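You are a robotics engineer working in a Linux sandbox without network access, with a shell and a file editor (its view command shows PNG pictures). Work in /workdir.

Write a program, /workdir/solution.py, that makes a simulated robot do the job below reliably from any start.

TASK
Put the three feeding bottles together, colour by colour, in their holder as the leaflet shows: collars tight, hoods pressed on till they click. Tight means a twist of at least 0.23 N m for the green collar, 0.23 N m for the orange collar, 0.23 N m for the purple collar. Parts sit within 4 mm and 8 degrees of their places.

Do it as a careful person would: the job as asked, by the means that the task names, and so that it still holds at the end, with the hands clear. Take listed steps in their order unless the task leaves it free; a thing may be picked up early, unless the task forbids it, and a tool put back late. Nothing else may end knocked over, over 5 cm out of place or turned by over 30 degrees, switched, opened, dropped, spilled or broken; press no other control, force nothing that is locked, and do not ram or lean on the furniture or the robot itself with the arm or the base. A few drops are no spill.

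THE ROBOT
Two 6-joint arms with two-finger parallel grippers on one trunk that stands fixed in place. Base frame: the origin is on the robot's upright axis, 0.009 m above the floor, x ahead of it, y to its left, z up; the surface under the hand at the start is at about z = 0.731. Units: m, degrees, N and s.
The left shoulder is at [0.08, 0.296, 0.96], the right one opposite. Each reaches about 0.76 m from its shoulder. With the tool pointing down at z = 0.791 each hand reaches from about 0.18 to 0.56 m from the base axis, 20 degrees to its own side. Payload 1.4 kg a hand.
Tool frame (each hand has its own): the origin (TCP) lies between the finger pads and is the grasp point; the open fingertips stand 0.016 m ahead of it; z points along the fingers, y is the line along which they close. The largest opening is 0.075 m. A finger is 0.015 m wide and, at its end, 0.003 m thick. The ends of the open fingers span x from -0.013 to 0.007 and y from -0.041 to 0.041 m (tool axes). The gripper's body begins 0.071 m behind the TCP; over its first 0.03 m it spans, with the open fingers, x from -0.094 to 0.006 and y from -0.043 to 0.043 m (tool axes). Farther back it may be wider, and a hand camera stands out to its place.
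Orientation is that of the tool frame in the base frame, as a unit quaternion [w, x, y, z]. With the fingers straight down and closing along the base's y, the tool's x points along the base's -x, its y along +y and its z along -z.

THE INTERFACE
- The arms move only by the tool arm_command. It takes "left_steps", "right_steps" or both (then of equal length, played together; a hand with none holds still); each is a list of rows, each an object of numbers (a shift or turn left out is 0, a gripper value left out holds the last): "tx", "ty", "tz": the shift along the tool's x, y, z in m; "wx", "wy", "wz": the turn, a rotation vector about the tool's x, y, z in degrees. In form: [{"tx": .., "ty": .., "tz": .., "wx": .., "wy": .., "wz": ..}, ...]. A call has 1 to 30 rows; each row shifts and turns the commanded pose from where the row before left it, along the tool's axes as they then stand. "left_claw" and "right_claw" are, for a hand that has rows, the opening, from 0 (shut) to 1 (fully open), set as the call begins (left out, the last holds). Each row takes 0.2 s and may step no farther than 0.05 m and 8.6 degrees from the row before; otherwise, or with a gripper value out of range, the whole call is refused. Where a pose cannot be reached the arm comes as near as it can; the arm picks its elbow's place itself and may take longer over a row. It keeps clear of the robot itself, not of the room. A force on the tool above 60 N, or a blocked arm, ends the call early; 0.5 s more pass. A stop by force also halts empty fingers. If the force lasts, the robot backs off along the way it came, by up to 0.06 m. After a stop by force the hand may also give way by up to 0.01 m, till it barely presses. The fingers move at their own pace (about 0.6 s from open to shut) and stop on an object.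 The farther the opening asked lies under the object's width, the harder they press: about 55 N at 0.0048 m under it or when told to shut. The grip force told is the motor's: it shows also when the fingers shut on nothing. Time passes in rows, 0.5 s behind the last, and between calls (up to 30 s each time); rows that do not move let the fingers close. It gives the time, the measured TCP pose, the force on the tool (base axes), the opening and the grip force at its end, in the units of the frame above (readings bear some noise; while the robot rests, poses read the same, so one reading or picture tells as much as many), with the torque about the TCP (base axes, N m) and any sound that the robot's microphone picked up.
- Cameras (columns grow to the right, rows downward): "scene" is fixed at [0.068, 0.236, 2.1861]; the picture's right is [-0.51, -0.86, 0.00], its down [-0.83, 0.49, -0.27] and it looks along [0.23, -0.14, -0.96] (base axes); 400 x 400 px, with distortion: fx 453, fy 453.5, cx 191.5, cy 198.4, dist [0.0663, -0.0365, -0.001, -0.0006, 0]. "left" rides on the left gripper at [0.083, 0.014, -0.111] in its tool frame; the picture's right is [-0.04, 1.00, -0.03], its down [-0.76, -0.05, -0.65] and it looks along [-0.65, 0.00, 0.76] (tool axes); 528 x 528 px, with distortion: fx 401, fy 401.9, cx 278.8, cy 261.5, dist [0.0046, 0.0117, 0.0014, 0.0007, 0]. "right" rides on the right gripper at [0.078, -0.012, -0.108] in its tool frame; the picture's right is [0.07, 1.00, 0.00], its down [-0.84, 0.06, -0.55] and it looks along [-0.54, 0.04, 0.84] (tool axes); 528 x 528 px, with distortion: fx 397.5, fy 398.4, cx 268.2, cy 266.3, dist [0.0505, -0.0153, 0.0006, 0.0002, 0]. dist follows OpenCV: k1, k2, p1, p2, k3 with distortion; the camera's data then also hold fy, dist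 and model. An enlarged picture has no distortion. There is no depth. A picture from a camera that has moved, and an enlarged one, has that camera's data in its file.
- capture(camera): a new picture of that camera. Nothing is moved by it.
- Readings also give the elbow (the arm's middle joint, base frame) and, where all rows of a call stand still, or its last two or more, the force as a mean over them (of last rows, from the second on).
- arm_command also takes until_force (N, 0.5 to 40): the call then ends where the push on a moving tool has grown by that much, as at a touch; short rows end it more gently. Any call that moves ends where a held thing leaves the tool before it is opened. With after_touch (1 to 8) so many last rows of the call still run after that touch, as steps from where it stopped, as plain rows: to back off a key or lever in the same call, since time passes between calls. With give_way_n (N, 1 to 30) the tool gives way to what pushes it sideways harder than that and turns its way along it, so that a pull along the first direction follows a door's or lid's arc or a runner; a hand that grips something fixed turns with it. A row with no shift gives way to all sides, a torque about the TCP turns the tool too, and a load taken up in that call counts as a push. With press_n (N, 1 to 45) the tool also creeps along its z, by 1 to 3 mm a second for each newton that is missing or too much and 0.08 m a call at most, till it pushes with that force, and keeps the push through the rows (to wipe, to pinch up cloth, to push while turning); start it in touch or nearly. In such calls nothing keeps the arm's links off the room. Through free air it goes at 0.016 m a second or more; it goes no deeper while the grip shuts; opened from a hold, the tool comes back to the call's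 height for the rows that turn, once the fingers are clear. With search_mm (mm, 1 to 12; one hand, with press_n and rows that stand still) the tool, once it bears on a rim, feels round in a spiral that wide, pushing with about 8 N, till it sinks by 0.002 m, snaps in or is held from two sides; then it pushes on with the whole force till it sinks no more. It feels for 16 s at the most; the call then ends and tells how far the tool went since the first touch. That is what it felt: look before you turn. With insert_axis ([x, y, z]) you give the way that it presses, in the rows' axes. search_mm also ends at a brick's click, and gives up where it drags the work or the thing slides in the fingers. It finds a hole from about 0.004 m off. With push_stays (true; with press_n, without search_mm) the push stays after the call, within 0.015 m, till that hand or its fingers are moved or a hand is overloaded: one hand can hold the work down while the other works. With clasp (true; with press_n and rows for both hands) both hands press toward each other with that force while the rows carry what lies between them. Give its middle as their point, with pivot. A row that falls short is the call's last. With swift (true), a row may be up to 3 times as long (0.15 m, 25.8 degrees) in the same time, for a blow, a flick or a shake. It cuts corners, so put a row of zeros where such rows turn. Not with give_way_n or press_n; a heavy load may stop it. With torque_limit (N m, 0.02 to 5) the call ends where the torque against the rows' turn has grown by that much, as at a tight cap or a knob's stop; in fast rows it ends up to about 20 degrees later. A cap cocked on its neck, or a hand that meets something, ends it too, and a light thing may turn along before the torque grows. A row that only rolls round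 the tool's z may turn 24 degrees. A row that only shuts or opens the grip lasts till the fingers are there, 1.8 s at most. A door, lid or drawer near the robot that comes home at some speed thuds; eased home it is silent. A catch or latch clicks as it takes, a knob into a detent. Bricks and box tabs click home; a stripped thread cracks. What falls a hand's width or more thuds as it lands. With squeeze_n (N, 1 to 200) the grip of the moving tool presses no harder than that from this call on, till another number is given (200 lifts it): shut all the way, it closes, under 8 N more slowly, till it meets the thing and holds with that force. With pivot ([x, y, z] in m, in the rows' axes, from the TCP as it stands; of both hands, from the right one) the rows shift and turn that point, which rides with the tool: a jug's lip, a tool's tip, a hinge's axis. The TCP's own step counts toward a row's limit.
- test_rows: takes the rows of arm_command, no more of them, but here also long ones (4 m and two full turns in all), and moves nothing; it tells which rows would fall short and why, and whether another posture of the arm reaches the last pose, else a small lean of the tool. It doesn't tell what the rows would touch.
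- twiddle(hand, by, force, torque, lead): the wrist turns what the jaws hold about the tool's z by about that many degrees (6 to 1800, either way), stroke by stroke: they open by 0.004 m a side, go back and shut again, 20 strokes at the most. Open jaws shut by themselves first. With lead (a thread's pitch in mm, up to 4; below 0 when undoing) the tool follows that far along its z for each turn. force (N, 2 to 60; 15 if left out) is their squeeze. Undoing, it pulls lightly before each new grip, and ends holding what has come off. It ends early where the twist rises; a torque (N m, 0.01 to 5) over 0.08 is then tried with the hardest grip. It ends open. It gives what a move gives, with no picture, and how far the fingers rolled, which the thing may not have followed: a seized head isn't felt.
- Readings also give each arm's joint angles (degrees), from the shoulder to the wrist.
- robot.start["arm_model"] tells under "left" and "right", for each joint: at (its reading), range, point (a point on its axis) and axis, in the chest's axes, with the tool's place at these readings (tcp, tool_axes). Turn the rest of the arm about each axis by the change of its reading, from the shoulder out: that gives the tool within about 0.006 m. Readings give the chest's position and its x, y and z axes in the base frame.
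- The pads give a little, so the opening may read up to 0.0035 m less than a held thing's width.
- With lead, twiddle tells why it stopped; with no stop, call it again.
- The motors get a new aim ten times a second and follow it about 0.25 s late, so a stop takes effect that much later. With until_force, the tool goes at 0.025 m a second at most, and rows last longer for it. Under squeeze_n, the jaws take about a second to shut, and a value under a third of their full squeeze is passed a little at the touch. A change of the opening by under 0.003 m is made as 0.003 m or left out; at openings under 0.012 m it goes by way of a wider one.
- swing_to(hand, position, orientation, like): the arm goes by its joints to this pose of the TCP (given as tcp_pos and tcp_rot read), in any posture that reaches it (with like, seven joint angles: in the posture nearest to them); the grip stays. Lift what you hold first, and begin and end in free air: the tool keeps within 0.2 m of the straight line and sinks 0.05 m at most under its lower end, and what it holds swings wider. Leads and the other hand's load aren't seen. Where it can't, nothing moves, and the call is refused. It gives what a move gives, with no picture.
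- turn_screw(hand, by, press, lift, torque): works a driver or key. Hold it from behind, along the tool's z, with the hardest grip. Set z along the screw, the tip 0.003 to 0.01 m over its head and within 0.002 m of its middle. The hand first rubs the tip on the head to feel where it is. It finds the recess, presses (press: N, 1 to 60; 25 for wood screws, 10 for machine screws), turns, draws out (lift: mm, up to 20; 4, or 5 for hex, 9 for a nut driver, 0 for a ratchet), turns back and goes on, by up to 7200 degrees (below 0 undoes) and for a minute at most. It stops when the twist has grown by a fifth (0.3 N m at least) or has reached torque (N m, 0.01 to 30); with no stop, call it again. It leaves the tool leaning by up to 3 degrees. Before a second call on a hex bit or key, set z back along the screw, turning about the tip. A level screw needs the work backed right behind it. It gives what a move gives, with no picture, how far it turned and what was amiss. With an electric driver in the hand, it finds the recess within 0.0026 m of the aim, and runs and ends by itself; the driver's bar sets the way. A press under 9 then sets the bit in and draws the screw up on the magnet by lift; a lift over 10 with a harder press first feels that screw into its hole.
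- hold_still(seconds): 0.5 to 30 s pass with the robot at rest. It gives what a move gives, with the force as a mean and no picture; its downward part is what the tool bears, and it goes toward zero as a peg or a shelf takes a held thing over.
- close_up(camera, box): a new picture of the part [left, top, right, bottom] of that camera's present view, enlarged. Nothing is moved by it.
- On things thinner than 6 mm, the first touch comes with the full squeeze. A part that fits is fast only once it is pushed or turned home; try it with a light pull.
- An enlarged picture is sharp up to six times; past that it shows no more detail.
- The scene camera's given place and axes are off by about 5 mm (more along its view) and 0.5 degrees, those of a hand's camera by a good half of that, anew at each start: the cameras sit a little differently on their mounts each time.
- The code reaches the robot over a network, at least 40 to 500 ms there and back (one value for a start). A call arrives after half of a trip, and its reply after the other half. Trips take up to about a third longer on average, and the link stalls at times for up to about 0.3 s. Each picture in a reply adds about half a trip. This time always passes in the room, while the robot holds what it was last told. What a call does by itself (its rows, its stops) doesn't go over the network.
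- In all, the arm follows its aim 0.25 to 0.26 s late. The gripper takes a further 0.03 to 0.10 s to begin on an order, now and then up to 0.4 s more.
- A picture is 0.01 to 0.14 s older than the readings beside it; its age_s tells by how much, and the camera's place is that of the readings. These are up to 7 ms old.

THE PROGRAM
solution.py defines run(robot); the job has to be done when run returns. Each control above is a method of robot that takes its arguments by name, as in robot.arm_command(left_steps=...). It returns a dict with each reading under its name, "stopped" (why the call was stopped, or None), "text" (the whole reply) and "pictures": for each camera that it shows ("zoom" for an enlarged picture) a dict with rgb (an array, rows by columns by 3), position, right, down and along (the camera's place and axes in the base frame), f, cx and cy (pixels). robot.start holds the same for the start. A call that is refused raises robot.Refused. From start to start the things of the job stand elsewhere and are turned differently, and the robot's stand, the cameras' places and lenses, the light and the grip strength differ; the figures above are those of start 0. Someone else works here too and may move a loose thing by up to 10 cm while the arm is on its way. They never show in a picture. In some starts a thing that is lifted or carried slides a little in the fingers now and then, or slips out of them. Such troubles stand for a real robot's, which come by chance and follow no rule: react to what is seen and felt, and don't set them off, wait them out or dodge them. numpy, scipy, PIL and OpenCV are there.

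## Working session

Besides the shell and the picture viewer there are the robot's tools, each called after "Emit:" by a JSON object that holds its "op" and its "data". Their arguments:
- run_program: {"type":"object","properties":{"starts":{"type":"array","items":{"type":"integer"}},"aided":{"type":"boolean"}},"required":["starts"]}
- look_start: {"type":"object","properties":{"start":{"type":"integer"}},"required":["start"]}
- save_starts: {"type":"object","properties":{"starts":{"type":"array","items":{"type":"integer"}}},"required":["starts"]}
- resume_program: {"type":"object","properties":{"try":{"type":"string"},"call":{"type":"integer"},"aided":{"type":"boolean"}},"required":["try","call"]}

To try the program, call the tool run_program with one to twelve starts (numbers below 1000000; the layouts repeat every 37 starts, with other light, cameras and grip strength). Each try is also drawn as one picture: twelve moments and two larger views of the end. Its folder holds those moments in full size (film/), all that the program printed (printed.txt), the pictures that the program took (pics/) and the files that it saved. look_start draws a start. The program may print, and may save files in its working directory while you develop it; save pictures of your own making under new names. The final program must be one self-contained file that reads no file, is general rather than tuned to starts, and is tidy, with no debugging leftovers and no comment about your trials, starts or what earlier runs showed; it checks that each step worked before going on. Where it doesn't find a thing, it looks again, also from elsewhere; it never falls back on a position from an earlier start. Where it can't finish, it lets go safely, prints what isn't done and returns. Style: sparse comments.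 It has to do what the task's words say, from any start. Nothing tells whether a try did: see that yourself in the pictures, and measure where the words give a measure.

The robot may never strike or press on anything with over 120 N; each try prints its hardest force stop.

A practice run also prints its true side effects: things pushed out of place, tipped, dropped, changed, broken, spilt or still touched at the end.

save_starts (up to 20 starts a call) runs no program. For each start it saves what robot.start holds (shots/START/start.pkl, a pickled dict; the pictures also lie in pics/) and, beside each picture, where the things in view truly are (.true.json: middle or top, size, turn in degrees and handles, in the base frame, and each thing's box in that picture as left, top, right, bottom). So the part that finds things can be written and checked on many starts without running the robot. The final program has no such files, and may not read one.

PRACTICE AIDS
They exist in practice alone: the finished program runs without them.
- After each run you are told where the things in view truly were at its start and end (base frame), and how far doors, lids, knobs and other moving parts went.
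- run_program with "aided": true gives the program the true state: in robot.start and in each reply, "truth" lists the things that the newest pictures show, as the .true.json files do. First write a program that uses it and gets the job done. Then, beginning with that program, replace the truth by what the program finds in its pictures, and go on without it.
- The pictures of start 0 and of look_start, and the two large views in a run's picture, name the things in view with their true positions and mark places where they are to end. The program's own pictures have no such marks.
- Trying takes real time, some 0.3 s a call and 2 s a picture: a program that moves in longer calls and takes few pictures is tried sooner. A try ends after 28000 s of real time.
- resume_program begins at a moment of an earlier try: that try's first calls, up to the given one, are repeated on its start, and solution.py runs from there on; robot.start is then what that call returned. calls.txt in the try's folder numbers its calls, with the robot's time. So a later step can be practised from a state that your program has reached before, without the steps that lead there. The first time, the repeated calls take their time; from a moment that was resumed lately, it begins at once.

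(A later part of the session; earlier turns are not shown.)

```bash
cd /workdir; cat src/c_world.py
```

```text
# ---------------------------------------------------------------- the map and the arms' true geometry

TRAY, TABLE, HOLDER = 0.0, -0.004, 0.0043
PLAY = np.array([0.2, 0.1, 0.08, 0.12, 0.15, 0.12]) * DEG


class Unknown:
    """Numbers to be estimated, with the spread of their prior."""

    def __init__(self, value, spread):
        self.x = np.array(value, float)
        self.prior, self.spread = self.x.copy(), np.array(spread, float)


class Thing:
    """A part or ring. With a level it stands upright and is a landmark; the parts on a bottle share its place."""

    def __init__(self, kind, colour):
        self.kind, self.colour, self.shape = kind, colour, SHAPES[kind]
        self.place, self.rise, self.R, self.level = None, 0.0, np.eye(3), None

    def __str__(self):
        return self.kind if self.kind == "nipple" else f"{self.colour} {self.kind}"

    @property
    def p(self):
        return self.place.x + UP * self.rise

    @property
    def T(self):
        return pose(self.p, self.R)

    @property
    def middle(self):
        return apply(self.T, self.shape.middle)


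class Calibration:
    """How an arm truly stands at given readings: joint offsets, base shift and turn, sag and camera mount."""

    def __init__(self, base, mount):
        self.base, self.given_mount, self.tips, self.casts = base, mount, [], []
        self.error = Unknown(np.zeros(20), np.r_[np.array([1, 1, 1.5, 3, 3, 3]) * DEG, [0.01] * 3,
                                                 np.array([0.4, 1.2, 0.2]) * DEG, np.array([0.04, 0.25]) * DEG,
                                                 [0.003] * 3, [0.4 * DEG] * 3])
        self.error.x[12:14] = self.error.prior[12:14] = np.array([0.05, 0.45]) * DEG

    def note_fingertips(self, shift, sure):
        if sure > 0.8 and np.abs(shift).max() < 0.012:
            self.tips.append(shift)
            self.error.prior[14:17] = np.median(self.tips, 0)
            self.error.spread[14:17] = 0.0006 if len(self.tips) > 2 else 0.002

    @property
    def mount(self):
        return pose(self.error.x[14:17], rot(self.error.x[17:20])) @ self.given_mount

    @property
    def stand(self):
        return pose(self.error.x[6:9]) @ turned(np.eye(4), self.error.x[9:12], self.base)

    def loads(self, q):
        return gravity_torque(self.base, q)[:, None] * np.repeat(np.eye(2), 3, 0)

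    def offsets(self, q):
        return self.error.x[:6] + self.loads(q) @ self.error.x[12:14]

    def tool(self, q):
        return self.stand @ chain(self.base, q + self.offsets(q))[0]

    def joints(self, T):
        """The readings at which the tool truly has the pose T (or each of many similar poses)."""
        q = inverse(self.base, inv(self.stand) @ T)
        return q - self.offsets(np.median(q.reshape(-1, 6), 0))

    def camera(self, q):
        """The camera's pose, and its shift and turn (own axes) by the errors and by the joints' play."""
        tool, points, axes = chain(self.base, q + self.offsets(q))
        C = tool @ self.mount

        def turn(axes, points):
            return np.c_[np.cross(axes, C[:3, 3] - points) @ C[:3, :3], axes @ C[:3, :3]].T

        def shift(axes):
            return np.c_[axes @ C[:3, :3], 0 * axes].T

        joints, own = turn(axes, points), tool[:3, :3].T
        return self.stand @ C, np.hstack([joints, shift(np.eye(3)), turn(np.eye(3), self.base),
                                          joints @ self.loads(q), shift(own), turn(own, tool[:3, 3]), joints])


class View:
    """A picture with the posture that it was taken in and the landmarks matched in it."""

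    def __init__(self, world, cal, pic, opening, load):
        self.world, self.cal, self.load = world, cal, load
        self.read = inverse(cal.base, camera_pose(pic) @ inv(cal.given_mount))
        cal.casts.append(colour_cast(pic["rgb"]))
        self.picture = Picture(pic, cal.mount, opening, np.median(cal.casts[:12], 0))
        self.play = Unknown(np.zeros(6), PLAY)
        self.matches, self.missed = {}, []

    @property
    def tool(self):
        return self.cal.tool(self.read + self.play.x)

    @property
    def camera(self):
        return self.tool @ self.cal.mount

    def seen(self, T):
        T = inv(self.camera) @ T
        return pose(T[:3, 3] / self.world.scale, T[:3, :3])

    def placed(self, T):
        return self.camera @ pose(T[:3, 3] * self.world.scale, T[:3, :3])

    def on_level(self, x, z):
        """Where the line of sight through x meets the height z."""
        C = self.camera
        d = C[:3, :3] @ unit(x)
        return C[:3, 3] + d * (z - C[2, 3]) / min(d[2], -0.05)

    def standing(self, shape, x, level, R=np.eye(3)):
        """The pose of a shape that rests on a level, if its middle is seen toward x."""
        s = self.world.scale
        return pose(self.on_level(x, self.world.height(level) + shape.depth(R) * s) - R @ shape.middle * s, R)

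    def others(self, but=None):
        held = [(self.load.thing.shape, self.tool @ self.load.T)] if self.load and self.load.thing is not but else []
        return [(shape, self.seen(T)) for shape, T in [(t.shape, t.T) for t in self.world.things if t is not but] + held]

    def explains(self, like, match, share=1.0):
        """Whether the colour of a match belongs to another thing that is known."""
        sight = unit(apply(match.T, like.shape.painted))
        return any(np.linalg.norm(np.cross(sight, apply(self.seen(t.T), t.shape.painted))) < share * t.shape.radius
                   for t in self.world.things if t.colour == like.colour)


class World:
    def __init__(self):
        self.common = Unknown([1.0, 0.745], [0.06, 0.02])
        self.things, self.views = [], []
        self.bench, self.surveyed = None, 0

    @property
    def scale(self):
        return self.common.x[0]

    def height(self, level):
        return self.common.x[1] + level * self.scale

    def remove(self, thing):
        """Takes a thing off the map; the views so far keep it as it stood."""
        former = copy.copy(thing)
        for view in self.views:
            if thing in view.matches:
                view.matches[former] = view.matches.pop(thing)
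        self.things = [t for t in self.things if t is not thing]

    def forget(self, thing):
        """Strikes out a thing that was seen by mistake."""
        for view in self.views:
            view.matches.pop(thing, None)
            view.missed = [t for t in view.missed if t is not thing]
        self.remove(thing)

    def put(self, thing, T, level=None, spread=0.002):
        self.remove(thing)
        thing.place, thing.rise, thing.level = Unknown(T[:3, 3], [spread] * 3), 0.0, level
        thing.R = T[:3, :3] if level is None else np.eye(3)
        self.things.append(thing)

    def mount(self, thing, bottle, rise):
        self.put(thing, bottle.T, bottle.level)
        thing.place, thing.rise = bottle.place, rise * self.scale

    def loosen(self, things):
        """Frees things that may have shifted a little from the views so far."""
        for place in dict.fromkeys(t.place for t in things):
            fresh = Unknown(place.x, [0.003] * 3)
            for thing in [t for t in self.things if t.place is place]:
                self.remove(thing)
                thing.place = fresh
                self.things.append(thing)

    def adjust(self, rounds=2, tolerance=1.0):
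        """Bundle adjustment of the landmarks, the scale and both arms over all views."""
        levels = {t.place: t.level for v in self.views for t in v.matches}
        unknowns = [self.common, *dict.fromkeys(v.cal.error for v in self.views), *levels,
                    *(v.play for v in self.views)]
        ends = np.cumsum([len(u.x) for u in unknowns])
        index = {u: np.arange(e - len(u.x), e) for u, e in zip(unknowns, ends)}
        for _ in range(rounds):
            H = np.diag(np.concatenate([u.spread ** -2 for u in unknowns]))
            g = np.concatenate([(u.x - u.prior) / u.spread ** 2 for u in unknowns])
            for place, level in levels.items():
                if level is None:
                    continue
                i = np.r_[index[place][2], 0, 1]
                J = np.array([1, -level, -1]) / 0.0003
                r = (place.x[2] - self.height(level)) / 0.0003
                w = 1 / (1 + (r / 4 / tolerance) ** 2)
                H[np.ix_(i, i)] += w * np.outer(J, J)
                g[i] += w * J * r
            for v in self.views:
                C, moves = v.cal.camera(v.read + v.play.x)
                for t, match in v.matches.items():
                    T = inv(C) @ t.T
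                    T[:3, 3] /= self.scale
                    r, J = v.picture.misses(match, T)
                    match.miss = np.sqrt(np.average(r * r, weights=match.w))
                    Hm, gm = normal_equations(J, r, match.w)
                    D = np.zeros((6, 30))
                    D[:3, :26] = np.cross(T[:3, 3], moves[3:].T).T - moves[:3] / self.scale
                    D[3:, :26] = -moves[3:]
                    D[:3, 26:] = np.c_[C[:3, :3].T, -T[:3, 3]] / self.scale
                    i = np.r_[index[v.cal.error], index[v.play], index[t.place], 0]
                    w = 0.5 / (1 + (match.miss / tolerance) ** 2)
                    H[np.ix_(i, i)] += w * D.T @ Hm @ D
                    g[i] += w * D.T @ gm
            step = np.linalg.solve(H, g)
            for u in unknowns:
                u.x = u.x - step[index[u]]

    def register(self, view, reach=10):
        """Matches the landmarks where they are expected in a view and adjusts everything to it."""
        picture, things, others = view.picture, self.things, view.others()
        marks = [i for i, t in enumerate(things) if picture.visible(*others[i])[-1] > 0.25]
        if marks:
            total = sum(picture.scores(things[i].shape, things[i].colour, others[i][1], reach,
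                                       others[:i] + others[i + 1:]) for i in marks)
            by = 2 * (np.array(cv2.minMaxLoc(cv2.GaussianBlur(total, (0, 0), reach / 12))[3]) - reach)
            turn = picture.shift(np.mean([unit(others[i][1][:3, 3]) for i in marks], 0), by * (total.max() > 0.03))
            others[:len(things)] = [(shape, turn @ T) for shape, T in others[:len(things)]]
        fits = {things[i]: picture.fit(things[i].shape, things[i].colour, others[i][1], others[:i] + others[i + 1:],
                                       reaches=(reach / 2, 3, 2, 2)) for i in marks}
        view.fits = fits  #DEV
        matches = {t: m for t, m in fits.items() if m.quality > 0.5 and m.quality * m.shown > 0.15}
        if view not in self.views:
            self.views.append(view)
        view.matches = matches
        self.adjust(1, 5)
        self.adjust(2)
        shifted = [t for t, m in matches.items() if m.miss > 0.9 and m.quality > 0.7]
        if shifted and self.surveyed:
            view.matches = {}
            self.loosen(shifted)
            view.matches = matches
            self.adjust(1, 5)
            self.adjust(2)
        for v in self.views:
            v.matches = {t: m for t, m in v.matches.items() if m.miss < 1.5}
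        view.missed = [t for t, m in fits.items() if m.quality < 0.45 and m.shown > 0.5]

    def sweep(self, view, thing, level, attitudes=(np.eye(3),), riders=()):
        """Searches a whole view for a thing; riders are shapes that stand on it, with their heights."""
        picture, shape, peaks, taken, found = view.picture, thing.shape, [], [], []
        grid = np.array([(u, v) for u in range(44, picture.size[0], 88) for v in range(44, picture.size[1], 88)])
        for T in (view.standing(shape, ray, level, R) for ray in picture.rays(grid) for R in attitudes):
            if flat(T[:3, 3], view.camera[:3, 3]) < 0.6:
                peaks += picture.peaks(shape, thing.colour, view.seen(T), 28, count=3)
        for score, T in sorted(peaks, key=lambda p: -p[0]):
            if score < 0.06 or len(taken) == 7 + 2 * len(attitudes):
                break
            if view.explains(thing, Match(T), 0.5):
                continue
            T = view.standing(shape, apply(T, shape.middle), level, view.placed(T)[:3, :3])
            if all(flat(T[:3, 3], S[:3, 3]) > 0.012 or T[:3, 2] @ S[:3, 2] < 0.99 for S in taken):
                taken.append(T)
                others = [(rider, view.seen(pose(UP * rise) @ T)) for rider, rise in riders] + view.others()
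                match = picture.fit(shape, thing.colour, view.seen(T), others, 0.04 if abs(T[2, 2]) > 0.99 else 0.2)
                T = view.standing(shape, apply(match.T, shape.middle), level, T[:3, :3])
                size = np.linalg.norm(view.seen(T)[:3, 3]) / np.linalg.norm(match.T[:3, 3])
                if match.quality > 0.5 and match.shown > (0.3 if riders else 0.5) and 0.85 < size < 1.17:
                    found.append(match)
        return found
```

```bash
cd /workdir; cat src/d_arm.py
```

```text
# ---------------------------------------------------------------- moving an arm

OPEN = 0.075
PAD = np.array([0.0, 0.0, 0.008])
STIFFNESS = np.array([80.0, 80, 80, 10, 10, 10])
SHAKE = np.array([0.7, 0.75, -1.2, 1.1, -1.1, -1.1]) * DEG
FADE = np.linspace(2.7, 1.4, 9)


class Arm:
    """Drives one arm along joint paths and keeps track of where it is aimed."""

    def __init__(self, robot, name):
        self.robot, self.name, self.side = robot, name, 1 if name == "left" else -1
        start = robot.start
        points = start["arm_model"][name]["point"]
        self.base = np.r_[points[0][:2], points[1][2]] + start["chest position"]
        self.note(start)
        self.cal = Calibration(self.base, inv(self.tcp(self.read)) @ camera_pose(start["pictures"][name]))
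        self.aim, self.sent = self.read, self.tcp(self.read)
        self.droop, self.play = np.array([0, 0.1, 0.1, 0.1, 0, 0]) * DEG, np.zeros(6)
        self.load = None

    def tcp(self, q):
        return chain(self.base, q)[0]

    def note(self, reply):
        w, x, y, z = reply[self.name + "_tcp_rot"]
        self.read = inverse(self.base, pose(reply[self.name + "_tcp_pos"], Rotation.from_quat([x, y, z, w]).as_matrix()))
        self.opening = reply[self.name + "_gripper_width"]
        self.force, self.moment = np.array(reply[self.name + "_force"]), np.array(reply[self.name + "_moment"])
        self.reply = reply
        return reply

    @property
    def tool(self):
        return self.cal.tool(self.read + self.play)

    def aim_for(self, T, force=np.zeros(3), at=np.zeros(3), twist=0.0):
        """The joint aim at which the soft arm truly has the pose T while it exerts a force and a twist."""
        q = self.cal.joints(T) - self.play
        wrench = np.r_[force, np.cross(at - T[:3, 3], force) + UP * twist]
        return q - self.droop + jacobian(self.base, q + self.cal.offsets(q)).T @ wrench / STIFFNESS

    def pressing(self, T, force):
        """The aim for pressing down with the pads at T: as hard as asked, or as the soft joints allow."""
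        at = T[:3, 3]
        lever = (at - chain(self.base, self.cal.joints(T))[1][3]) * [1, 1, 0]
        way = unit(lever) * np.clip(3 * (np.linalg.norm(lever) - 0.04), 0, 0.14) - UP
        give = np.linalg.norm((self.tcp(self.aim_for(T, force * way, at)) - self.tcp(self.aim_for(T)))[:3, 3])
        return self.aim_for(T, force * way * min(1, 0.21 / give), apply(T, PAD))

    def ramp(self, q, rows):
        return [self.aim + (q - self.aim) * (i + 1) / rows for i in range(rows)]

    def rows(self, path):
        """Rows for a path, rounded as the robot takes them, and the pose that they end in."""
        T, steps = self.sent, []
        for q in path:
            D = inv(T) @ self.tcp(q)
            steps.append(np.r_[D[:3, 3].round(4), (rotvec(D[:3, :3]) / DEG).round(2)])
            T = T @ pose(steps[-1][:3], rot(steps[-1][3:] * DEG))
        long = (np.linalg.norm(np.reshape(steps, (-1, 2, 3)), axis=2) > [0.049, 8.5]).any()
        rows = [dict(zip(("tx", "ty", "tz", "wx", "wy", "wz"), map(float, s))) for s in steps]
        return {self.name + "_steps": rows}, {"swift": True} if long else {}, T

    def allowed(self, path):
        picks = np.unique(np.linspace(0, len(path) - 1, 30).round().astype(int))
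        return "fall short" not in self.robot.test_rows(**self.rows([path[i] for i in picks])[0])["text"]

    def follow(self, path, opening=None, **options):
        if opening is not None:
            options[self.name + "_claw"] = float(np.clip(opening / OPEN, 0, 1))
        for i in range(0, len(path), 30):
            rows, pace, end = self.rows(path[i:i + 30])
            reply = self.note(self.robot.arm_command(**rows, **pace, **options))
            self.aim, self.sent = path[i:i + 30][-1], end
            if reply["stopped"] or "out of reach" in reply["text"]:
                self.anchor()
                if self.load and "left the tool" in reply["text"]:
                    raise Trouble(f"the {self.load.thing} slipped out of the {self.name} hand")
                raise Trouble(f"the {self.name} arm was stopped ({reply['stopped'] or 'out of reach'})")
        return reply

    def anchor(self):
        """Makes the aim known again by setting it to where the arm is."""
        self.aim, self.sent = self.read, self.tcp(self.read)
        x, y, z, w = Rotation.from_matrix(self.sent[:3, :3]).as_quat()
        try:
            self.note(self.robot.swing_to(hand=self.name, position=self.sent[:3, 3].tolist(), orientation=[w, x, y, z]))
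        except self.robot.Refused:
            pass

    def eased(self, a, b, pace=1.0):
        """A joint path from a to b that starts and ends gently."""
        twist = jacobian(self.base, (a + b) / 2) @ (b - a)
        need = max(np.linalg.norm(twist[:3]) / 0.03, np.linalg.norm(twist[3:]) / (5.3 * DEG), np.abs(b - a).max() / (8 * DEG))
        n = int(need / pace) + 2
        return [a + (b - a) * (1 - np.cos(np.pi * i / n)) / 2 for i in range(1, n + 1)]

    def travel(self, path, **options):
        self.play = self.play * np.exp(-(np.linalg.norm(path[-1] - self.aim) / (60 * DEG)) ** 2)
        self.follow(path, **options)

    def shaken(self, path):
        """Wiggles each joint along the path and fades out at its end, so that friction doesn't hold it aside."""
        size = SHAKE + np.eye(6)[1] * abs(gravity_torque(self.base, path[-1])[1]) * 0.09 * DEG
        sizes = np.r_[[2.5] * len(path), FADE, 0]
        return [q + size * k * (-1) ** i for i, (q, k) in enumerate(zip(path + path[-1:] * 10, sizes))]

    def glide(self, T, step=0.004, **options):
        """Goes straight and exactly to the true pose T."""
        A = self.cal.tool(self.aim + self.droop + self.play)
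        way, w = T[:3, 3] - A[:3, 3], rotvec(T[:3, :3] @ A[:3, :3].T)
        n = min(int(max(np.linalg.norm(way) / step, np.linalg.norm(w) / (2 * DEG))) + 1, 20)
        self.follow(self.shaken([self.aim_for(pose(A[:3, 3] + way * i / n, rot(w * i / n) @ A[:3, :3]))
                                 for i in range(1, n + 1)]), **options)

    def settle(self, T, tolerance=0.0012, tries=6):
        """Comes to rest at T in free air, and learns how far the joints droop."""
        for i in range(tries):
            if np.linalg.norm((self.tool[:3, 3] - T[:3, 3]) * [1, 1, 0.5]) < tolerance * (0.85 + 0.15 * i):
                break
            self.glide(T)
            self.droop = np.clip(0.7 * self.droop + 0.3 * (self.read - self.aim), -0.4 * DEG, 0.5 * DEG)
            log('settle', (self.tool[:3, 3] - T[:3, 3]) * 1000, (self.read - self.aim) / DEG)  #DEV

    def jaws(self, opening, squeeze=200):
        self.follow([self.aim] * 2, opening, squeeze_n=squeeze)


# ---------------------------------------------------------------- keeping clear

FINGER_BALLS = np.array([(4, 13, 3), (-4, 13, 3), (4, 0, 6), (-15, 0, 6), (2, -18, 11), (-15, -18, 11),
                         (-33, -18, 11), (0, -36, 17), (-25, -36, 17), (-50, -36, 15), (-3, -55, 23),
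                         (-30, -55, 23), (-58, -55, 23), (-85, -58, 22)]) / 1000
BODY_BALLS = np.array([(x, y, -85, 21) for x in (-10, -44, -78) for y in (-32, 0, 32)]
                      + [(-44, 0, -120, 36), (-44, 0, -166, 45), (15, 0, -118, 12), (38, 0, -118, 14),
                         (60, 0, -118, 16), (88, 0, -115, 28)]) / 1000


def hand_balls(opening):
    x, z, thick = FINGER_BALLS.T
    return np.vstack([np.c_[x, side * (opening + thick) / 2, z, thick / 2] for side in (1, -1)] + [BODY_BALLS])


def arm_balls(base, q):
    """Balls round the forearm and wrist for one or many postures."""
    yaw, upper, fore, wrist = np.moveaxis(np.cumsum((q - ZERO)[..., :4] * [0, 1, 1, 1], -1) + q[..., :1] * [1, 0, 0, 0], -1, 0)

    def link(x, z, pitch):
        r = x * np.cos(pitch) + z * np.sin(pitch)
        return np.stack([r * np.cos(yaw), r * np.sin(yaw), z * np.cos(pitch) - x * np.sin(pitch), 0 * r], -1)

    elbow = np.r_[base, 0.045] + link(LINKS[1, 0], 0, 0 * yaw) + link(0, LINKS[2, 2], upper)
    reach = link(LINKS[3, 0], LINKS[3, 2], fore)
    return np.stack([elbow + reach * k / 4 for k in range(5)] + [elbow + reach + link(0.06, -0.074, wrist)], -2)


def box_gap(X, low, high):
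    d = np.maximum(low - X, X - high)
    return np.linalg.norm(np.maximum(d, 0), axis=-1) + np.minimum(d.max(-1), 0)


def gaps(world, balls, ignore=()):
    """How far each ball (x, y, z, radius) is from the things, the leaflet and the beam under the shoulders."""
    X, s, floor = balls[..., :3], world.scale, world.height(TRAY)
    gap = box_gap(X, [-0.2, -0.52, 0.83], [0.15, 0.52, 0.9])
    for t in world.things:
        if t not in ignore:
            x = apply(inv(t.T), X)
            rz = np.stack([np.hypot(x[..., 0], x[..., 1]), x[..., 2]], -1)
            gap = np.minimum(gap, box_gap(rz, [-1, 0], [t.shape.radius * s, t.shape.height * s]))
    if world.bench is not None:
        ahead, aside, up = np.moveaxis(apply(inv(world.bench), X), -1, 0)
        gap = np.minimum(gap, np.max([(0.13 + 0.5 * up - ahead) * 0.9, np.abs(aside) - 0.25, up - 0.28], 0))
    rim = np.where(balls[..., 3] > 0.006, 0.012, -0.008)
    return np.minimum(gap, X[..., 2] - floor - rim) - balls[..., 3]
```

```bash
cd /workdir; cat src/e_look.py
```

```text
# ---------------------------------------------------------------- looking and getting about

class Load:
    """A thing in a hand, and its pose T in the tool frame."""

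    def __init__(self, thing, T):
        self.thing, self.T = thing, T


class Cell:
    """The two arms in their surroundings."""

    def __init__(self, robot):
        self.robot, self.world = robot, World()
        self.arms = self.left, self.right = Arm(robot, "left"), Arm(robot, "right")
        self.parts = {kind: [Thing(kind, "cream" if kind == "nipple" else c) for c in COLOURS] for kind in SHAPES}
        self.stacks = [[ring] for ring in self.parts["ring"]]

    def other(self, arm):
        return self.right if arm is self.left else self.left

    def balls(self, arm, T, opening, load=None):
        own = hand_balls(opening)
        if load:
            shape, s = load.thing.shape, self.world.scale
            rim = [(shape.radius * np.cos(a), shape.radius * np.sin(a), z) for a in np.arange(8) * np.pi / 4
                   for z in (0, shape.height / 2)] + [(0, 0, 0)]
            own = np.vstack([own, np.c_[apply(load.T, np.array(rim) * s), np.full(len(rim), 0.002)]])
        X = own[:, :3] @ np.swapaxes(T[..., :3, :3], -1, -2) + T[..., None, :3, 3]
        hand = np.concatenate([X, np.broadcast_to(own[:, 3:], X.shape[:-1] + (1,))], -1)
        return np.concatenate([hand, arm_balls(arm.base, inverse(arm.base, T))], -2)

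    def clearance(self, arm, T, opening=OPEN, ignore=(), load=None):
        return gaps(self.world, self.balls(arm, T, opening, load), ignore).min(-1)

    def routes(self, arm, goal):
        """Joint paths to a posture, the direct one first, then over higher and nearer ways."""
        def lifted(q, up, back):
            for share in (1, 0.7, 0.4, 0.2):
                T = arm.tcp(q)
                T[:3, 3] += share * (UP * up - back * np.r_[np.cos(q[0]), np.sin(q[0]), 0])
                via = inverse(arm.base, T)
                if slack(via) > -12 * DEG:
                    return np.clip(via, LOW, HIGH)
            return q

        yield arm.eased(arm.aim, goal)
        for up, back in ((0.04, 0), (0.08, 0.01), (0.12, 0.03), (0.1, 0.1), (0.18, 0.08), (0.24, 0.14)):
            stops = [arm.aim, lifted(arm.aim, up, back), lifted(goal, up, back), goal]
            yield [q for a, b in zip(stops, stops[1:]) for q in arm.eased(a, b)]

    def go(self, arm, T, opening=None, ignore=()):
        """Takes the tool through free air to the true pose T."""
        rated = []
        for path in self.routes(arm, arm.cal.joints(T) - arm.droop):
            poses = np.array([arm.cal.tool(q) for q in path])
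            gap = self.clearance(arm, poses, max(opening or 0, arm.opening), ignore, arm.load)
            ends = [gap[i] - 0.003 + 0.15 * np.linalg.norm(poses[:, :2, 3] - poses[i, :2, 3], axis=1) for i in (0, -1)]
            spare = (gap - np.minimum(np.minimum(*ends), 0.03)).min()
            if spare >= 0 and arm.allowed(path):
                return arm.travel(path, opening=opening)
            if spare < 0 < gap[2:].min(initial=1):
                rated.append((spare, path))
        for _, path in sorted(rated, key=lambda r: -r[0]):
            if arm.allowed(path):
                log('tight route', _)  #DEV
                return arm.travel(path, opening=opening)
        raise Trouble(f"no free way for the {arm.name} arm")

    def park(self, arm):
        heading = arm.side * 35 * DEG
        T = pose(arm.base + rot(UP * heading) @ [0.24, 0, 0.06], attitude(heading, 10 * DEG))
        if np.linalg.norm(arm.tool[:3, 3] - T[:3, 3]) > 0.05:
            self.go(arm, T)

    def snap(self, arm):
        view = View(self.world, arm.cal, self.robot.capture(camera=arm.name)["pictures"][arm.name], arm.opening,
                    arm.load)
        if arm.opening > 0.07 and len(arm.cal.tips) < 12:
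            arm.cal.note_fingertips(*view.picture.fingertips(arm.cal.given_mount, arm.opening))
        return view

    def look(self, arm, reach=10):
        view = self.snap(arm)
        self.world.register(view, reach)
        if self.world.surveyed:
            del self.world.views[self.world.surveyed:-24]
        arm.read, arm.play = view.read, view.play.x
        show(view)  #DEV
        return view

    def viewpoint(self, arm, point, distance, turn=0, tilt=15, roll=0):
        """A tool pose whose camera shows the point, as near to the wished distance and attitude as can be."""
        bearing = np.arctan2(*(point - arm.base)[1::-1])
        wishes = np.array([(d, a, b, c) for d in (1, 0.85, 0.7, 1.25) for a in range(-90, 91, 15)
                           for b in range(-15, 51, 5) for c in {roll, roll / 2, 0}])
        mount = arm.cal.mount
        sight = mount[:3, :3] @ unit(np.array([0, -0.3, 1]))
        T = np.array([pose(point, attitude(bearing + a * DEG, b * DEG, c * DEG))
                      @ pose(-mount[:3, 3] - sight * d * distance) for d, a, b, c in wishes])
        low = (self.balls(arm, T, OPEN) @ [0, 0, 1, -1]).min(-1) - self.world.height(TRAY)
        ok = (slack(arm.cal.joints(T)) > 2 * DEG) & (self.clearance(arm, T, load=arm.load) > 0.035)
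        ok &= low > (0.15 if self.world.bench is not None else np.where(np.hypot(T[:, 0, 3], T[:, 1, 3]) > 0.5, 0.31, 0.2))
        if not ok.any():
            raise Trouble(f"the {arm.name} camera can't be brought to look there")
        cost = (((wishes - [1, turn, tilt, roll]) / [0.15, 30, 15, 40]) ** 2).sum(1)
        return T[np.argmin(np.where(ok, cost, np.inf))]

    def visit(self, arm, *wish, **more):
        try:
            self.go(arm, self.viewpoint(arm, *wish, **more), None if arm.load else OPEN)
        except Trouble as trouble:
            log('visit', trouble)  #DEV
            return False
        return True

    def lost(self, things):
        return [t for t in things if t not in self.world.things]

    def sightings(self, view, things):
        found = []
        for thing in {str(t): t for t in things}.values():
            level = HOLDER if thing.kind == "ring" else TRAY
            found += [(thing, view, match, level) for match in self.world.sweep(view, thing, level)]
        return found

    def adopt(self, sightings, things):
        """Enters the likeliest sighting of each lost thing into the map."""
        world = self.world
        spots = [view.standing(t.shape, apply(match.T, t.shape.middle), level)[:3, 3] for t, view, match, level in sightings]
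        support = [match.quality + 0.04 * min(3, sum(str(t) == str(like) and flat(p, spot) < 0.02 and m.quality > 0.58
                                                     for (t, _, m, _), p in zip(sightings, spots)))
                   for (like, _, match, _), spot in zip(sightings, spots)]
        used = []
        for i in np.argsort(support)[::-1]:
            like, view, match, level = sightings[i]
            thing = next((t for t in self.lost(things) if str(t) == str(like)), None)
            apart = all(flat(t.p, spots[i]) > 0.8 * (t.shape.radius + like.shape.radius) for t in world.things)
            if thing and apart and support[i] > 0.73 and not view.explains(like, match):
                world.put(thing, pose(spots[i]), level, 1.0)
                view.matches[thing] = match
                used.append(i)
                log('adopt', thing, thing.p, match.quality, support[i])  #DEV
        sightings[:] = [s for i, s in enumerate(sightings) if i not in used]
        world.adjust(3, 5)
        return bool(used)

    def scan(self, arm, things):
        """Looks over the arm's side of the table till each of the things has been seen from two places."""
        world, views, sightings = self.world, [], []
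        for bearing, far, turn in ((0, 0.3, 0), (-40, 0.38, 0), (-5, 0.45, 0), (-10, 0.2, 0), (-45, 0.55, 0),
                                   (30, 0.27, 0), (-40, 0.22, 0), (15, 0.5, 0), (5, 0.22, 60), (-20, 0.6, 0),
                                   (0, 0.42, 45), (-30, 0.45, -45), (25, 0.42, -45), (-25, 0.3, 45), (40, 0.45, 0)):
            point = np.r_[(arm.base + rot(UP * bearing * arm.side * DEG) @ [far, 0, 0])[:2], world.height(TRAY)]
            unsure = [t for t in things if sum(t in v.matches for v in views) < 2]
            if not self.lost(things):
                if not unsure:
                    return
                point, turn = unsure[0].middle, 30 * (len(views) % 3 - 1)
            if not self.visit(arm, point, 0.45 if self.lost(things) else 0.35, turn, 0):
                continue
            views.append(self.look(arm, 16 if any(v.matches for v in world.views if v.cal is arm.cal) else 40))
            for thing in world.things:
                if sum((thing in v.missed) - (thing in v.matches) for v in world.views) >= 0:
                    log('doubt', thing)  #DEV
                    world.forget(thing)
            sightings += self.sightings(views[-1], self.lost(things))
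            if self.adopt(sightings, things):
                for view in views:
                    world.register(view, 16)
        if self.lost(things):
            raise Trouble("not found: " + ", ".join(map(str, self.lost(things))))

    def calibrate(self, arm, things):
        """Looks at known things in very different postures, which brings out the arm's errors."""
        wishes = ((0.3, 45, 20, 0), (0.28, -45, 25, 0), (0.26, 0, 5, -60), (0.28, 0, 10, 60), (0.25, 0, 40, 0))
        for wish, group in zip(wishes, [things] * 3 + [self.parts["ring"]] * 2):
            if self.visit(arm, np.mean([t.middle for t in group], 0), *wish):
                self.look(arm, 16)
        for view in [v for v in self.world.views if v.cal is arm.cal]:
            self.world.register(view)

    def survey(self):
        world, parts = self.world, self.parts
        for arm in self.arms:
            arm.anchor()
        for arm, things in ((self.left, parts["bottle"] + parts["nipple"]), (self.right, parts["collar"] + parts["hood"])):
            self.park(self.other(arm))
            self.scan(arm, parts["ring"] + things)
            centre = parts["ring"][1].p
            world.bench = pose(centre, rot(UP * 0.7 * np.arctan2(centre[1], centre[0])))
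            self.calibrate(arm, things)
        left, right = (np.median([t.p for t in parts[kind]], 0) for kind in ("nipple", "collar"))
        world.bench = pose(parts["ring"][1].p, rot(UP * np.arctan2(right[0] - left[0], left[1] - right[1])))
        self.aisle = (left + right) / 2
        world.surveyed = len(world.views)



    def sight(self, arm, things):
        """Whether one of the things is seen in its place, from here or else from farther off."""
        if any(t in self.world.views[-1].matches for t in things):
            return True
        back = arm.tool
        seen = self.visit(arm, things[0].middle, 0.26) and set(things) & set(self.look(arm).matches)
        if seen:
            self.go(arm, back)
        return bool(seen)

    def examine(self, arm, thing, T, riders):
        """Checks a sighting from close by and enters the thing into the map if it holds."""
        world, shape, sights = self.world, thing.shape, []
        for turn, tilt in ((-40, 10), (40, 10), (0, 35), (0, -5)):
            if len(sights) == 2 or not self.visit(arm, apply(T, shape.middle), 0.26, turn, tilt):
                continue
            view = self.look(arm)
            others = [(rider, view.seen(pose(UP * rise) @ T)) for rider, rise in riders] + view.others()
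            match = view.picture.find(shape, thing.colour, view.seen(T), 50, others, 0.1)
            match = view.picture.fit(shape, thing.colour, match.T, others, 0.1)
            log('examine', thing, match.quality, match.shown, view.placed(match.T)[:3, 3], view.placed(match.T)[:3, 2])  #DEV
            if match.quality > 0.55 and match.shown > 0.25:
                sights.append((view, match))
                T = view.placed(match.T)
            elif match.shown > 0.6 and match.quality < 0.35 and not sights:
                break
        if len(sights) < 2:
            return False
        axis = unit(sum(v.placed(m.T)[:3, 2] * m.shown for v, m in sights))
        R = np.eye(3) if axis[2] > np.cos(4 * DEG) else rot(swing(T[:3, 2], axis)) @ T[:3, :3]
        world.put(thing, pose(T[:3, 3], R), None, 0.02)
        for view, match in sights:
            view.matches[thing] = match
        world.adjust(3, 5)
        log('examined', thing, thing.p, R[:, 2], [m.miss for _, m in sights], (thing.p[2] - world.height(TRAY)) * 1000)  #DEV
        if max(m.miss for _, m in sights) > 2:
            world.forget(thing)
            return False
        level = min((TRAY, TABLE, HOLDER), key=lambda z: abs(world.height(z) - thing.p[2]))
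        if R[2, 2] == 1 and abs(world.height(level) - thing.p[2]) < 0.003:
            thing.level = level
        return True

    def hunt(self, thing, riders=()):
        """Searches for a thing that has been moved or has fallen, outward from where it last was."""
        world, last = self.world, np.r_[thing.middle[:2], self.world.height(TRAY) + 0.03]
        lying = rot([0, (113 if thing.kind == "nipple" else 90) * DEG, 0])
        fallen = [rot(UP * a * DEG) @ lying for a in range(0, 360, 30)] + [rot([0, np.pi, 0])]
        around = [last + rot(UP * a * DEG) @ [far, 0, 0] for far, step in ((0.12, 90), (0.28, 45)) for a in range(0, 360, step)]
        for point, distance, turn, tilt in ([(last, 0.36, 0, 0), (last, 0.36, 50, -10), (last, 0.36, -50, -10)]
                                            + [(p, 0.4, 0, -5) for p in around]):
            arm = min((a for a in self.arms if not a.load), key=lambda a: abs(flat(point, a.base) - 0.35))
            self.park(self.other(arm))
            if not self.visit(arm, point, distance, turn, tilt):
                continue
            view = self.look(arm)
            level = HOLDER if any(thing in stack for stack in self.stacks) else TRAY
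            for attitudes in ([np.eye(3)], fallen)[:1 if level == HOLDER else 2]:
                matches = world.sweep(view, thing, level, attitudes, riders)
                log('hunt', thing, len(attitudes), [(round(m.quality, 2), view.placed(m.T)[:3, 3]) for m in matches]); brief(thing.kind)  #DEV
                for match in sorted(matches, key=lambda m: -m.quality)[:2]:
                    if self.examine(arm, thing, view.placed(match.T), riders):
                        return
        raise Trouble(f"the {thing} can't be found")
```

```bash
cd /workdir; cat src/f_job.py
```

```text
# ---------------------------------------------------------------- handling

KINDS = ("bottle", "nipple", "collar", "hood")
GRIP_HEIGHT = {"bottle": 0.092, "nipple": 0.018, "collar": 0.0105, "hood": 0.025}
GRIP_WIDTH = {"bottle": 0.0382, "nipple": 0.0256, "collar": 0.0484, "hood": 0.0481}
SQUEEZE = {"bottle": 35, "nipple": 12, "collar": 200, "hood": 35}
SEAT = {"bottle": 0.0, "nipple": 0.096, "collar": 0.0935, "hood": 0.1024}
HOVER = {"bottle": 0.032, "nipple": 0.016, "collar": 0.054, "hood": 0.045}
SCREWED_DOWN = 0.088
TIGHT = 0.23


class Job(Cell):
    holder_lost = False

    def grip(self, kind, tilt):
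        """The pose in the tool frame of a thing that is taken with the fingers leaning by tilt degrees."""
        return inv(pose(UP * GRIP_HEIGHT[kind] * self.world.scale, attitude(0, tilt * DEG)) @ pose(-PAD))

    def gape(self, thing):
        return min(OPEN, GRIP_WIDTH[thing.kind] * self.world.scale + 0.022)

    def stances(self, arm, thing, held, p, hover, turns):
        """Tool poses that have a thing upright at p, with their joints' room and their clearance."""
        bearing = np.arctan2(*(p - arm.base)[1::-1])
        lead = np.arctan2(*inv(held)[1::-1, 1]) - np.pi / 2
        T = np.array([pose(p, rot(UP * (bearing + a * DEG - lead))) @ inv(held) for a in turns])
        above = np.array([pose(UP * h) @ T for h in (0, hover / 2, hover)])
        ignore = [t for t in self.world.things if t is thing or flat(t.p, p) < 0.01]
        return (T, slack(arm.cal.joints(above)).min(0) / DEG,
                self.clearance(arm, above, self.gape(thing), ignore).min(0))

    def stance(self, arm, thing, held, p):
        turns = np.arange(-100, 101, 10)
        T, room, gap = self.stances(arm, thing, held, p, 0.06, turns)
        cost = (turns / 50) ** 2 + (np.maximum(14 - room, 0) / 5) ** 2 + (np.maximum(0.012 - gap, 0) / 0.003) ** 2
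        cost[(room < 0) | (gap < -0.002)] = np.inf
        return cost.min(), T[np.argmin(cost)]

    def plan(self, thing, start, end):
        """The cost, arm and grip of the easiest way to take a thing from one place to another."""
        options = []
        for arm in self.arms:
            for tilt in range(-5, 56, 5):
                held = self.grip(thing.kind, tilt)
                cost = (tilt / 20) ** 2 + self.stance(arm, thing, held, start)[0]
                options.append((cost + (self.stance(arm, thing, held, end)[0] if cost < np.inf else 0), arm, held))
        return min(options, key=lambda o: o[0])

    def hover(self, arm, thing, held, p, height):
        cost, T = self.stance(arm, thing, held, p)
        log('hover', arm.name, thing, p, cost, arm.cal.joints(T) / DEG)  #DEV
        if cost == np.inf:
            raise Trouble(f"the {arm.name} arm can't get there with the {thing}")
        self.park(self.other(arm))
        self.go(arm, pose(UP * (height + 0.02)) @ T, None if arm.load else self.gape(thing))
        arm.glide(pose(UP * height) @ T, 0.008)
        return (T @ held)[:3, :3]

    def rise(self, arm, height):
        arm.glide(pose(UP * height) @ arm.tool, 0.012)

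    def shut(self, arm, thing):
        width = GRIP_WIDTH[thing.kind] * self.world.scale
        for _ in range(2):
            arm.jaws(0, SQUEEZE[thing.kind])
            st(arm, f'shut {width:.4f}')  #DEV
            if width - (0.012 if thing.kind == "nipple" else 0.004) < arm.opening < width + 0.004:
                return
        raise Trouble(f"the {thing} wasn't gripped right")

    def pick(self, arm, thing, held):
        height = (thing.shape.height - GRIP_HEIGHT[thing.kind]) * self.world.scale + 0.025
        R = self.hover(arm, thing, held, thing.p, height)
        self.look(arm)
        if not self.sight(arm, [thing]):
            self.world.remove(thing)
            raise Trouble(f"the {thing} isn't where it was")
        T = pose(thing.p, R) @ inv(held)
        arm.glide(pose(UP * 0.012) @ T, 0.006)
        arm.settle(T)
        self.world.loosen([thing])
        self.shut(arm, thing)
        grip = inv(arm.tool) @ pose(thing.p, R)
        self.snap(arm); keep(self, arm, thing, grip)  #DEV
        self.world.remove(thing)
        arm.load = Load(thing, centred(grip))
        self.rise(arm, 0.04)

    def regard_load(self, arm, view):
        """Sees how the thing now lies in the fingers."""
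        thing, was, mount, s = arm.load.thing, arm.load.T, arm.cal.mount, self.world.scale
        keep(self, arm, thing, was)  #DEV
        picture = view.picture.squashed(mount[1, :3], 0.8 if thing.kind == "nipple" else 1)

        def fitted(across, down, turn):
            T = inv(mount) @ turned(was, np.array([0, turn * DEG, 0]), PAD) @ pose([across, 0, -down])
            T[:3, 3] = np.linalg.solve(picture.warp, T[:3, 3]) / s
            match = picture.fit(thing.shape, None, T, lean=0.08)
            return match.quality, mount @ pose(picture.warp @ match.T[:3, 3] * s, match.T[:3, :3])

        quality, T = fitted(0, 0, 0)
        log('held', thing, quality, (T[:3, 3] - was[:3, 3]) * 1000, swing(was[:3, 2], T[:3, 2]) / DEG)  #DEV
        if quality < 0.6:
            best = max((fitted(x, z, turn) for x in (-0.004, 0, 0.004) for z in (-0.003, 0, 0.003, 0.006, 0.009)
                        for turn in (-10, 0, 10)), key=lambda f: f[0])
            quality, T = best if best[0] > quality + 0.12 else (quality, T)
            log('held search', best[0], (best[1][:3, 3] - was[:3, 3]) * 1000, swing(was[:3, 2], best[1][:3, 2]) / DEG)  #DEV
        if quality > 0.45:
            arm.load = Load(thing, centred(T))

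    def lower(self, arm, where, height, marks=()):
        """Brings the load down till it bears on its place, which where() tells, and gives the tool's pose there."""
        thing = arm.load.thing
        R = self.hover(arm, thing, arm.load.T, where(), height + 0.008)
        self.regard_load(arm, self.look(arm))
        if marks and not self.sight(arm, marks):
            self.holder_lost = True
            raise Trouble(f"the place for the {thing} isn't where it was")
        p = where()
        T = pose(p, R) @ inv(arm.load.T)
        arm.glide(pose(UP * height) @ T)
        arm.settle(pose(UP * height) @ T, 0.002, 2)
        arm.settle(pose(UP * min(0.022, height / 2)) @ T, tries=2 if thing.kind == "nipple" else 1)
        arm.glide(T, 0.002)
        for size in (0, 0.002, 0.004):
            ring = [size * np.array([np.cos(a), np.sin(a), 0]) for a in np.arange(12 if size else 0) * 0.9]
            path = [arm.aim_for(pose(d) @ T, -4 * UP, p) for d in ring + [np.zeros(3)]]
            arm.follow(arm.shaken(arm.ramp(path[0], 3) + path[1:]))
            st(arm, f'push {size}', T)  #DEV
            if (arm.tool @ arm.load.T)[2, 3] < p[2] + (0.003 if thing.kind == "hood" else 0.0018):
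                return T
        self.snap(arm)  #DEV
        arm.glide(T)
        self.rise(arm, height)
        raise Trouble(f"the {thing} doesn't go down into its place")

    def release(self, arm, T):
        thing = arm.load.thing
        arm.glide(T)
        arm.load = None
        arm.jaws(self.gape(thing))
        self.rise(arm, (thing.shape.height - GRIP_HEIGHT[thing.kind]) + (0.05 if thing.kind == "collar" else 0.025))

    def spots(self):
        """Free places on the bare table between the trays."""
        bench, z = self.world.bench[:3, :3], self.world.height(TABLE)
        places = [np.r_[(self.aisle + bench @ [ahead, aside, 0])[:2], z]
                  for ahead in (0, -0.025, -0.05) for aside in (0, -0.04, 0.04)]
        return [p for p in places if all(flat(p, t.middle) > 0.09 for t in self.world.things)]

    def set_down(self, arm, p):
        thing = arm.load.thing
        T = self.lower(arm, lambda: p, 0.016)
        self.world.put(thing, pose(p), TABLE)
        self.release(arm, T)
        self.look(arm)

    def seat(self, stack, kind):
        return stack[:2][-1].p + UP * SEAT[kind] * self.world.scale

    def fetch(self, stack, kind):
        """Takes up the next part for a stack; if one arm can't do it all, it first goes by way of the table."""
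        free = [t for t in self.parts[kind] if t.colour in ("cream", stack[0].colour) and not any(t in s for s in self.stacks)]
        thing, end = min(free, key=lambda t: flat(t.p, self.left.base)), self.seat(stack, kind)
        cost, arm, held = self.plan(thing, thing.p, end)
        log('plan', thing, cost)  #DEV
        if cost > 9:
            ways = [(self.plan(thing, thing.p, p), self.plan(thing, p, end), p) for p in self.spots()]
            first, second, p = min(ways, key=lambda w: w[0][0] + w[1][0])
            log('relay', first[0], second[0], p)  #DEV
            if max(first[0], second[0]) + 3 < cost:
                self.pick(first[1], thing, first[2])
                self.set_down(first[1], p)
                cost, arm, held = self.plan(thing, thing.p, end)
        self.pick(arm, thing, held)
        return arm

    def misfit(self, view, thing):
        """How well a part is seen on its stack, and how far it is off sideways, in height and in lean."""
        others = view.others(thing)
        match = max((view.picture.fit(thing.shape, colour, view.seen(pose(UP * up) @ thing.T), others, 0.05)
                     for colour in (None, thing.colour) for up in (0, 0.003, -0.003)), key=lambda m: m.quality)
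        T, eye = view.placed(match.T), view.camera[:3, 3]
        sight = unit(apply(T, thing.shape.middle) - eye)
        aside, up, deep = np.linalg.solve(np.c_[unit(np.cross(UP, sight)), UP, sight], apply(T, thing.shape.middle) - thing.middle)
        log('misfit', thing, match.quality, match.shown, np.array([aside, up, deep]) * 1000, swing(UP, T[:3, 2]) / DEG)  #DEV
        return match.quality, abs(aside), up, np.arccos(min(T[2, 2], 1))

    def marks(self, stack):
        return stack[:0:-1] or stack + [t for s in self.stacks for t in s]

    def install(self, stack, kind):
        world = self.world
        arm = next((a for a in self.arms if a.load), None) or self.fetch(stack, kind)
        thing = arm.load.thing
        T = self.lower(arm, lambda: self.seat(stack, kind), HOVER[kind] * world.scale, self.marks(stack))
        if kind == "hood":
            self.click(arm, T)
        if kind == "bottle":
            world.put(thing, stack[0].T, HOLDER)
        else:
            world.mount(thing, stack[1], SEAT[kind])
            world.loosen([thing])
        stack.append(thing)
        self.release(arm, T)
        self.misfit(self.look(arm), thing)

    def click(self, arm, T):
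        arm.jaws(0)
        for force in (10, 16, 24, 32, 40, 48):
            reply = arm.follow(arm.ramp(arm.pressing(T, force), 4))
            st(arm, f'press {force}', T)  #DEV
            if heard(reply, "snap", "click"):
                break
        arm.follow(arm.ramp(arm.pressing(T, 3), 5))

    def wrench_plan(self, collar, p):
        """The arm, tool pose and range of turns that suit screwing at p."""
        options, turns = [], np.arange(-60, 61, 5)
        for arm in self.arms:
            for tilt in range(0, 51, 5):
                T, room, gap = self.stances(arm, collar, self.grip("collar", tilt), p, 0.01, turns)
                entry = self.stance(arm, collar, self.grip("collar", tilt), p)[0] < np.inf
                ok = np.r_[False, (room > 8) & (gap > 0.002) & entry, False]
                for i, j in np.flatnonzero(np.diff(ok)).reshape(-1, 2):
                    cost = ((tilt - 10) / 15) ** 2 + 200 / (turns[j - 1] - turns[i] + 1) + 30 * flat(p, arm.base)
                    options.append((cost, arm, tilt, turns[j - 1], turns[i]))
        if not options:
            raise Trouble(f"the {collar} is out of reach")
        return min(options, key=lambda o: o[0])[1:]

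    def tighten(self, stack):
        world, (ring, bottle, _, collar) = self.world, stack[:4]
        rise = UP * (SCREWED_DOWN - 0.001) * world.scale
        arm, tilt, first, last = self.wrench_plan(collar, bottle.p + rise)
        log('wrench', arm.name, tilt, first, last, flat(bottle.p, arm.base))  #DEV
        held = self.grip("collar", tilt)
        self.hover(arm, collar, held, bottle.p + rise, 0.065)
        self.look(arm)
        if not self.sight(arm, self.marks(stack)):
            self.holder_lost = True
            raise Trouble(f"the {bottle} isn't where it was")
        T = self.stances(arm, collar, held, bottle.p + rise, 0, [0])[0][0]
        foot = bottle.p

        def at(turn, lean=0):
            A = turned(T, UP * turn * DEG, foot)
            return pose(UP * 0.023 * np.sin(abs(lean) * DEG)) @ turned(A, np.cross(UP, A[:3, 1]) * lean * DEG, foot + UP * 0.012)

        def aim(turn, force, lean=0):
            if lean:
                return arm.aim_for(at(turn, lean), -UP * force, foot + at(turn)[:3, 1] * 0.023 * np.sign(lean))
            return arm.pressing(at(turn), force)

        def twist(a, b, force, lean=0, step=7):
            path = [aim(x, force, lean) for x in np.linspace(a, b, int(abs(a - b) / step) + 2)[1:]]
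            arm.follow(path + path[-1:] * 2)
            st(arm, f'turn {b} f{force} l{lean}', at(b, lean))  #DEV
            return arm.moment[2]

        def wring(start, force, lean, goal):
            arm.follow(arm.ramp(aim(start, force), 10))
            if lean:
                arm.follow([aim(start, force, x) for x in np.linspace(0, lean, 8)[1:]])
            best = 0
            for x in range(start, last, -4):
                best = max(best, twist(x, x - 4, force, lean, 2))
                if best > goal + 0.05:
                    break
            if lean:
                arm.follow([aim(x - 4, force, y) for y in np.linspace(lean, 0, 8)[1:]])
            return best > goal, x - 4

        arm.glide(pose(UP * 0.03) @ at(first), 0.006)
        total, push, idle, tight = 0, 18, [], False
        stages = [(52, 0), (52, 0), (52, 0), (28, 7), (28, 9), (28, -9), (28, 11)]
        while stages and not tight:
            arm.settle(at(first), 0.002)
            self.shut(arm, collar)
            arm.follow(arm.ramp(aim(first, push), 3))
            total += first - last - 3
            end = last + (20 if total > 540 else 0)
            idle.append(twist(first, end, push))
            if end > last:
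                tight, end = wring(end, *stages.pop(0), TIGHT + 0.06 + max(0.04, min(idle[:3])))
            arm.follow(arm.ramp(aim(end, 2), 8 if total > 540 else 3))
            arm.glide(at(end))
            arm.jaws(self.gape(collar))
            view = self.snap(arm)
            collar.rise += self.misfit(view, collar)[2] - self.misfit(view, stack[2])[2]
            log('total', total, 'collar at', collar.rise / world.scale * 1000); brief(str(collar), collar.colour + ' feed', 'holder')  #DEV
            collar.rise = np.clip(collar.rise, 0.087 * world.scale, 0.095 * world.scale)
            if not tight:
                arm.follow(arm.shaken([arm.aim_for(at(x)) for x in np.linspace(end, first, int((first - end) / 10) + 2)[1:]]))
        world.mount(collar, bottle, SCREWED_DOWN)
        world.loosen([t for s in self.stacks for t in s])
        self.rise(arm, 0.065)
        self.misfit(self.look(arm), collar)

    def recover(self):
        """Gets the hands clear and finds whatever has gone astray."""
        world = self.world
        for arm in self.arms:
            if arm.load:
                arm.follow([arm.aim] * 4)
                st(arm, 'recover'); self.snap(arm); brief(arm.load.thing.kind)  #DEV
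                if arm.opening < 0.5 * GRIP_WIDTH[arm.load.thing.kind]:
                    world.put(arm.load.thing, arm.tool @ arm.load.T)
                    world.remove(arm.load.thing)
                    arm.load = None
            if not arm.load and arm.tool[2, 3] < world.height(TRAY) + 0.16:
                arm.jaws(max(0.05, min(OPEN, arm.opening + 0.02)))
                self.rise(arm, 0.06)
        for thing in self.lost([t for kind in KINDS for t in self.parts[kind]]):
            if not any(arm.load and arm.load.thing is thing for arm in self.arms):
                self.hunt(thing)
                if thing.level is None:
                    checkpoint(self, 'askew')  #DEV
                    raise RuntimeError("askew")

    def attempt(self, step, *details):
        for _ in range(4):
            try:
                return step(*details)
            except Trouble as trouble:
                print(trouble)
                log('TROUBLE', trouble)  #DEV
                checkpoint(self, 'trouble')  #DEV
                self.recover()
        raise Trouble("gave up")

    def assemble(self):
        for i, kind in enumerate(KINDS):
            for stack in self.stacks:
                if len(stack) == i + 1:
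                    self.attempt(self.install, stack, kind)
            checkpoint(self, kind)  #DEV
            if kind == "collar":
                for stack in self.stacks[::-1]:
                    self.attempt(self.tighten, stack)
                checkpoint(self, 'tight')  #DEV
        for arm in self.arms:
            self.park(arm)


def centred(T):
    """A held thing's pose, brought into the plane midway between the fingers."""
    return pose(T[:3, 3] * [1, 0, 1], rot(swing(T[:3, 2], unit(T[:3, 2] * [1, 0, 1]))) @ T[:3, :3])


def heard(reply, *sounds):
    return any(line.startswith("heard") and sound in line for line in reply["text"].split("\n") for sound in sounds)


def run(robot):
    job = Job(robot)
    job.survey()
    report(job)  #DEV
    checkpoint(job, 'survey')  #DEV
    job.assemble()
```

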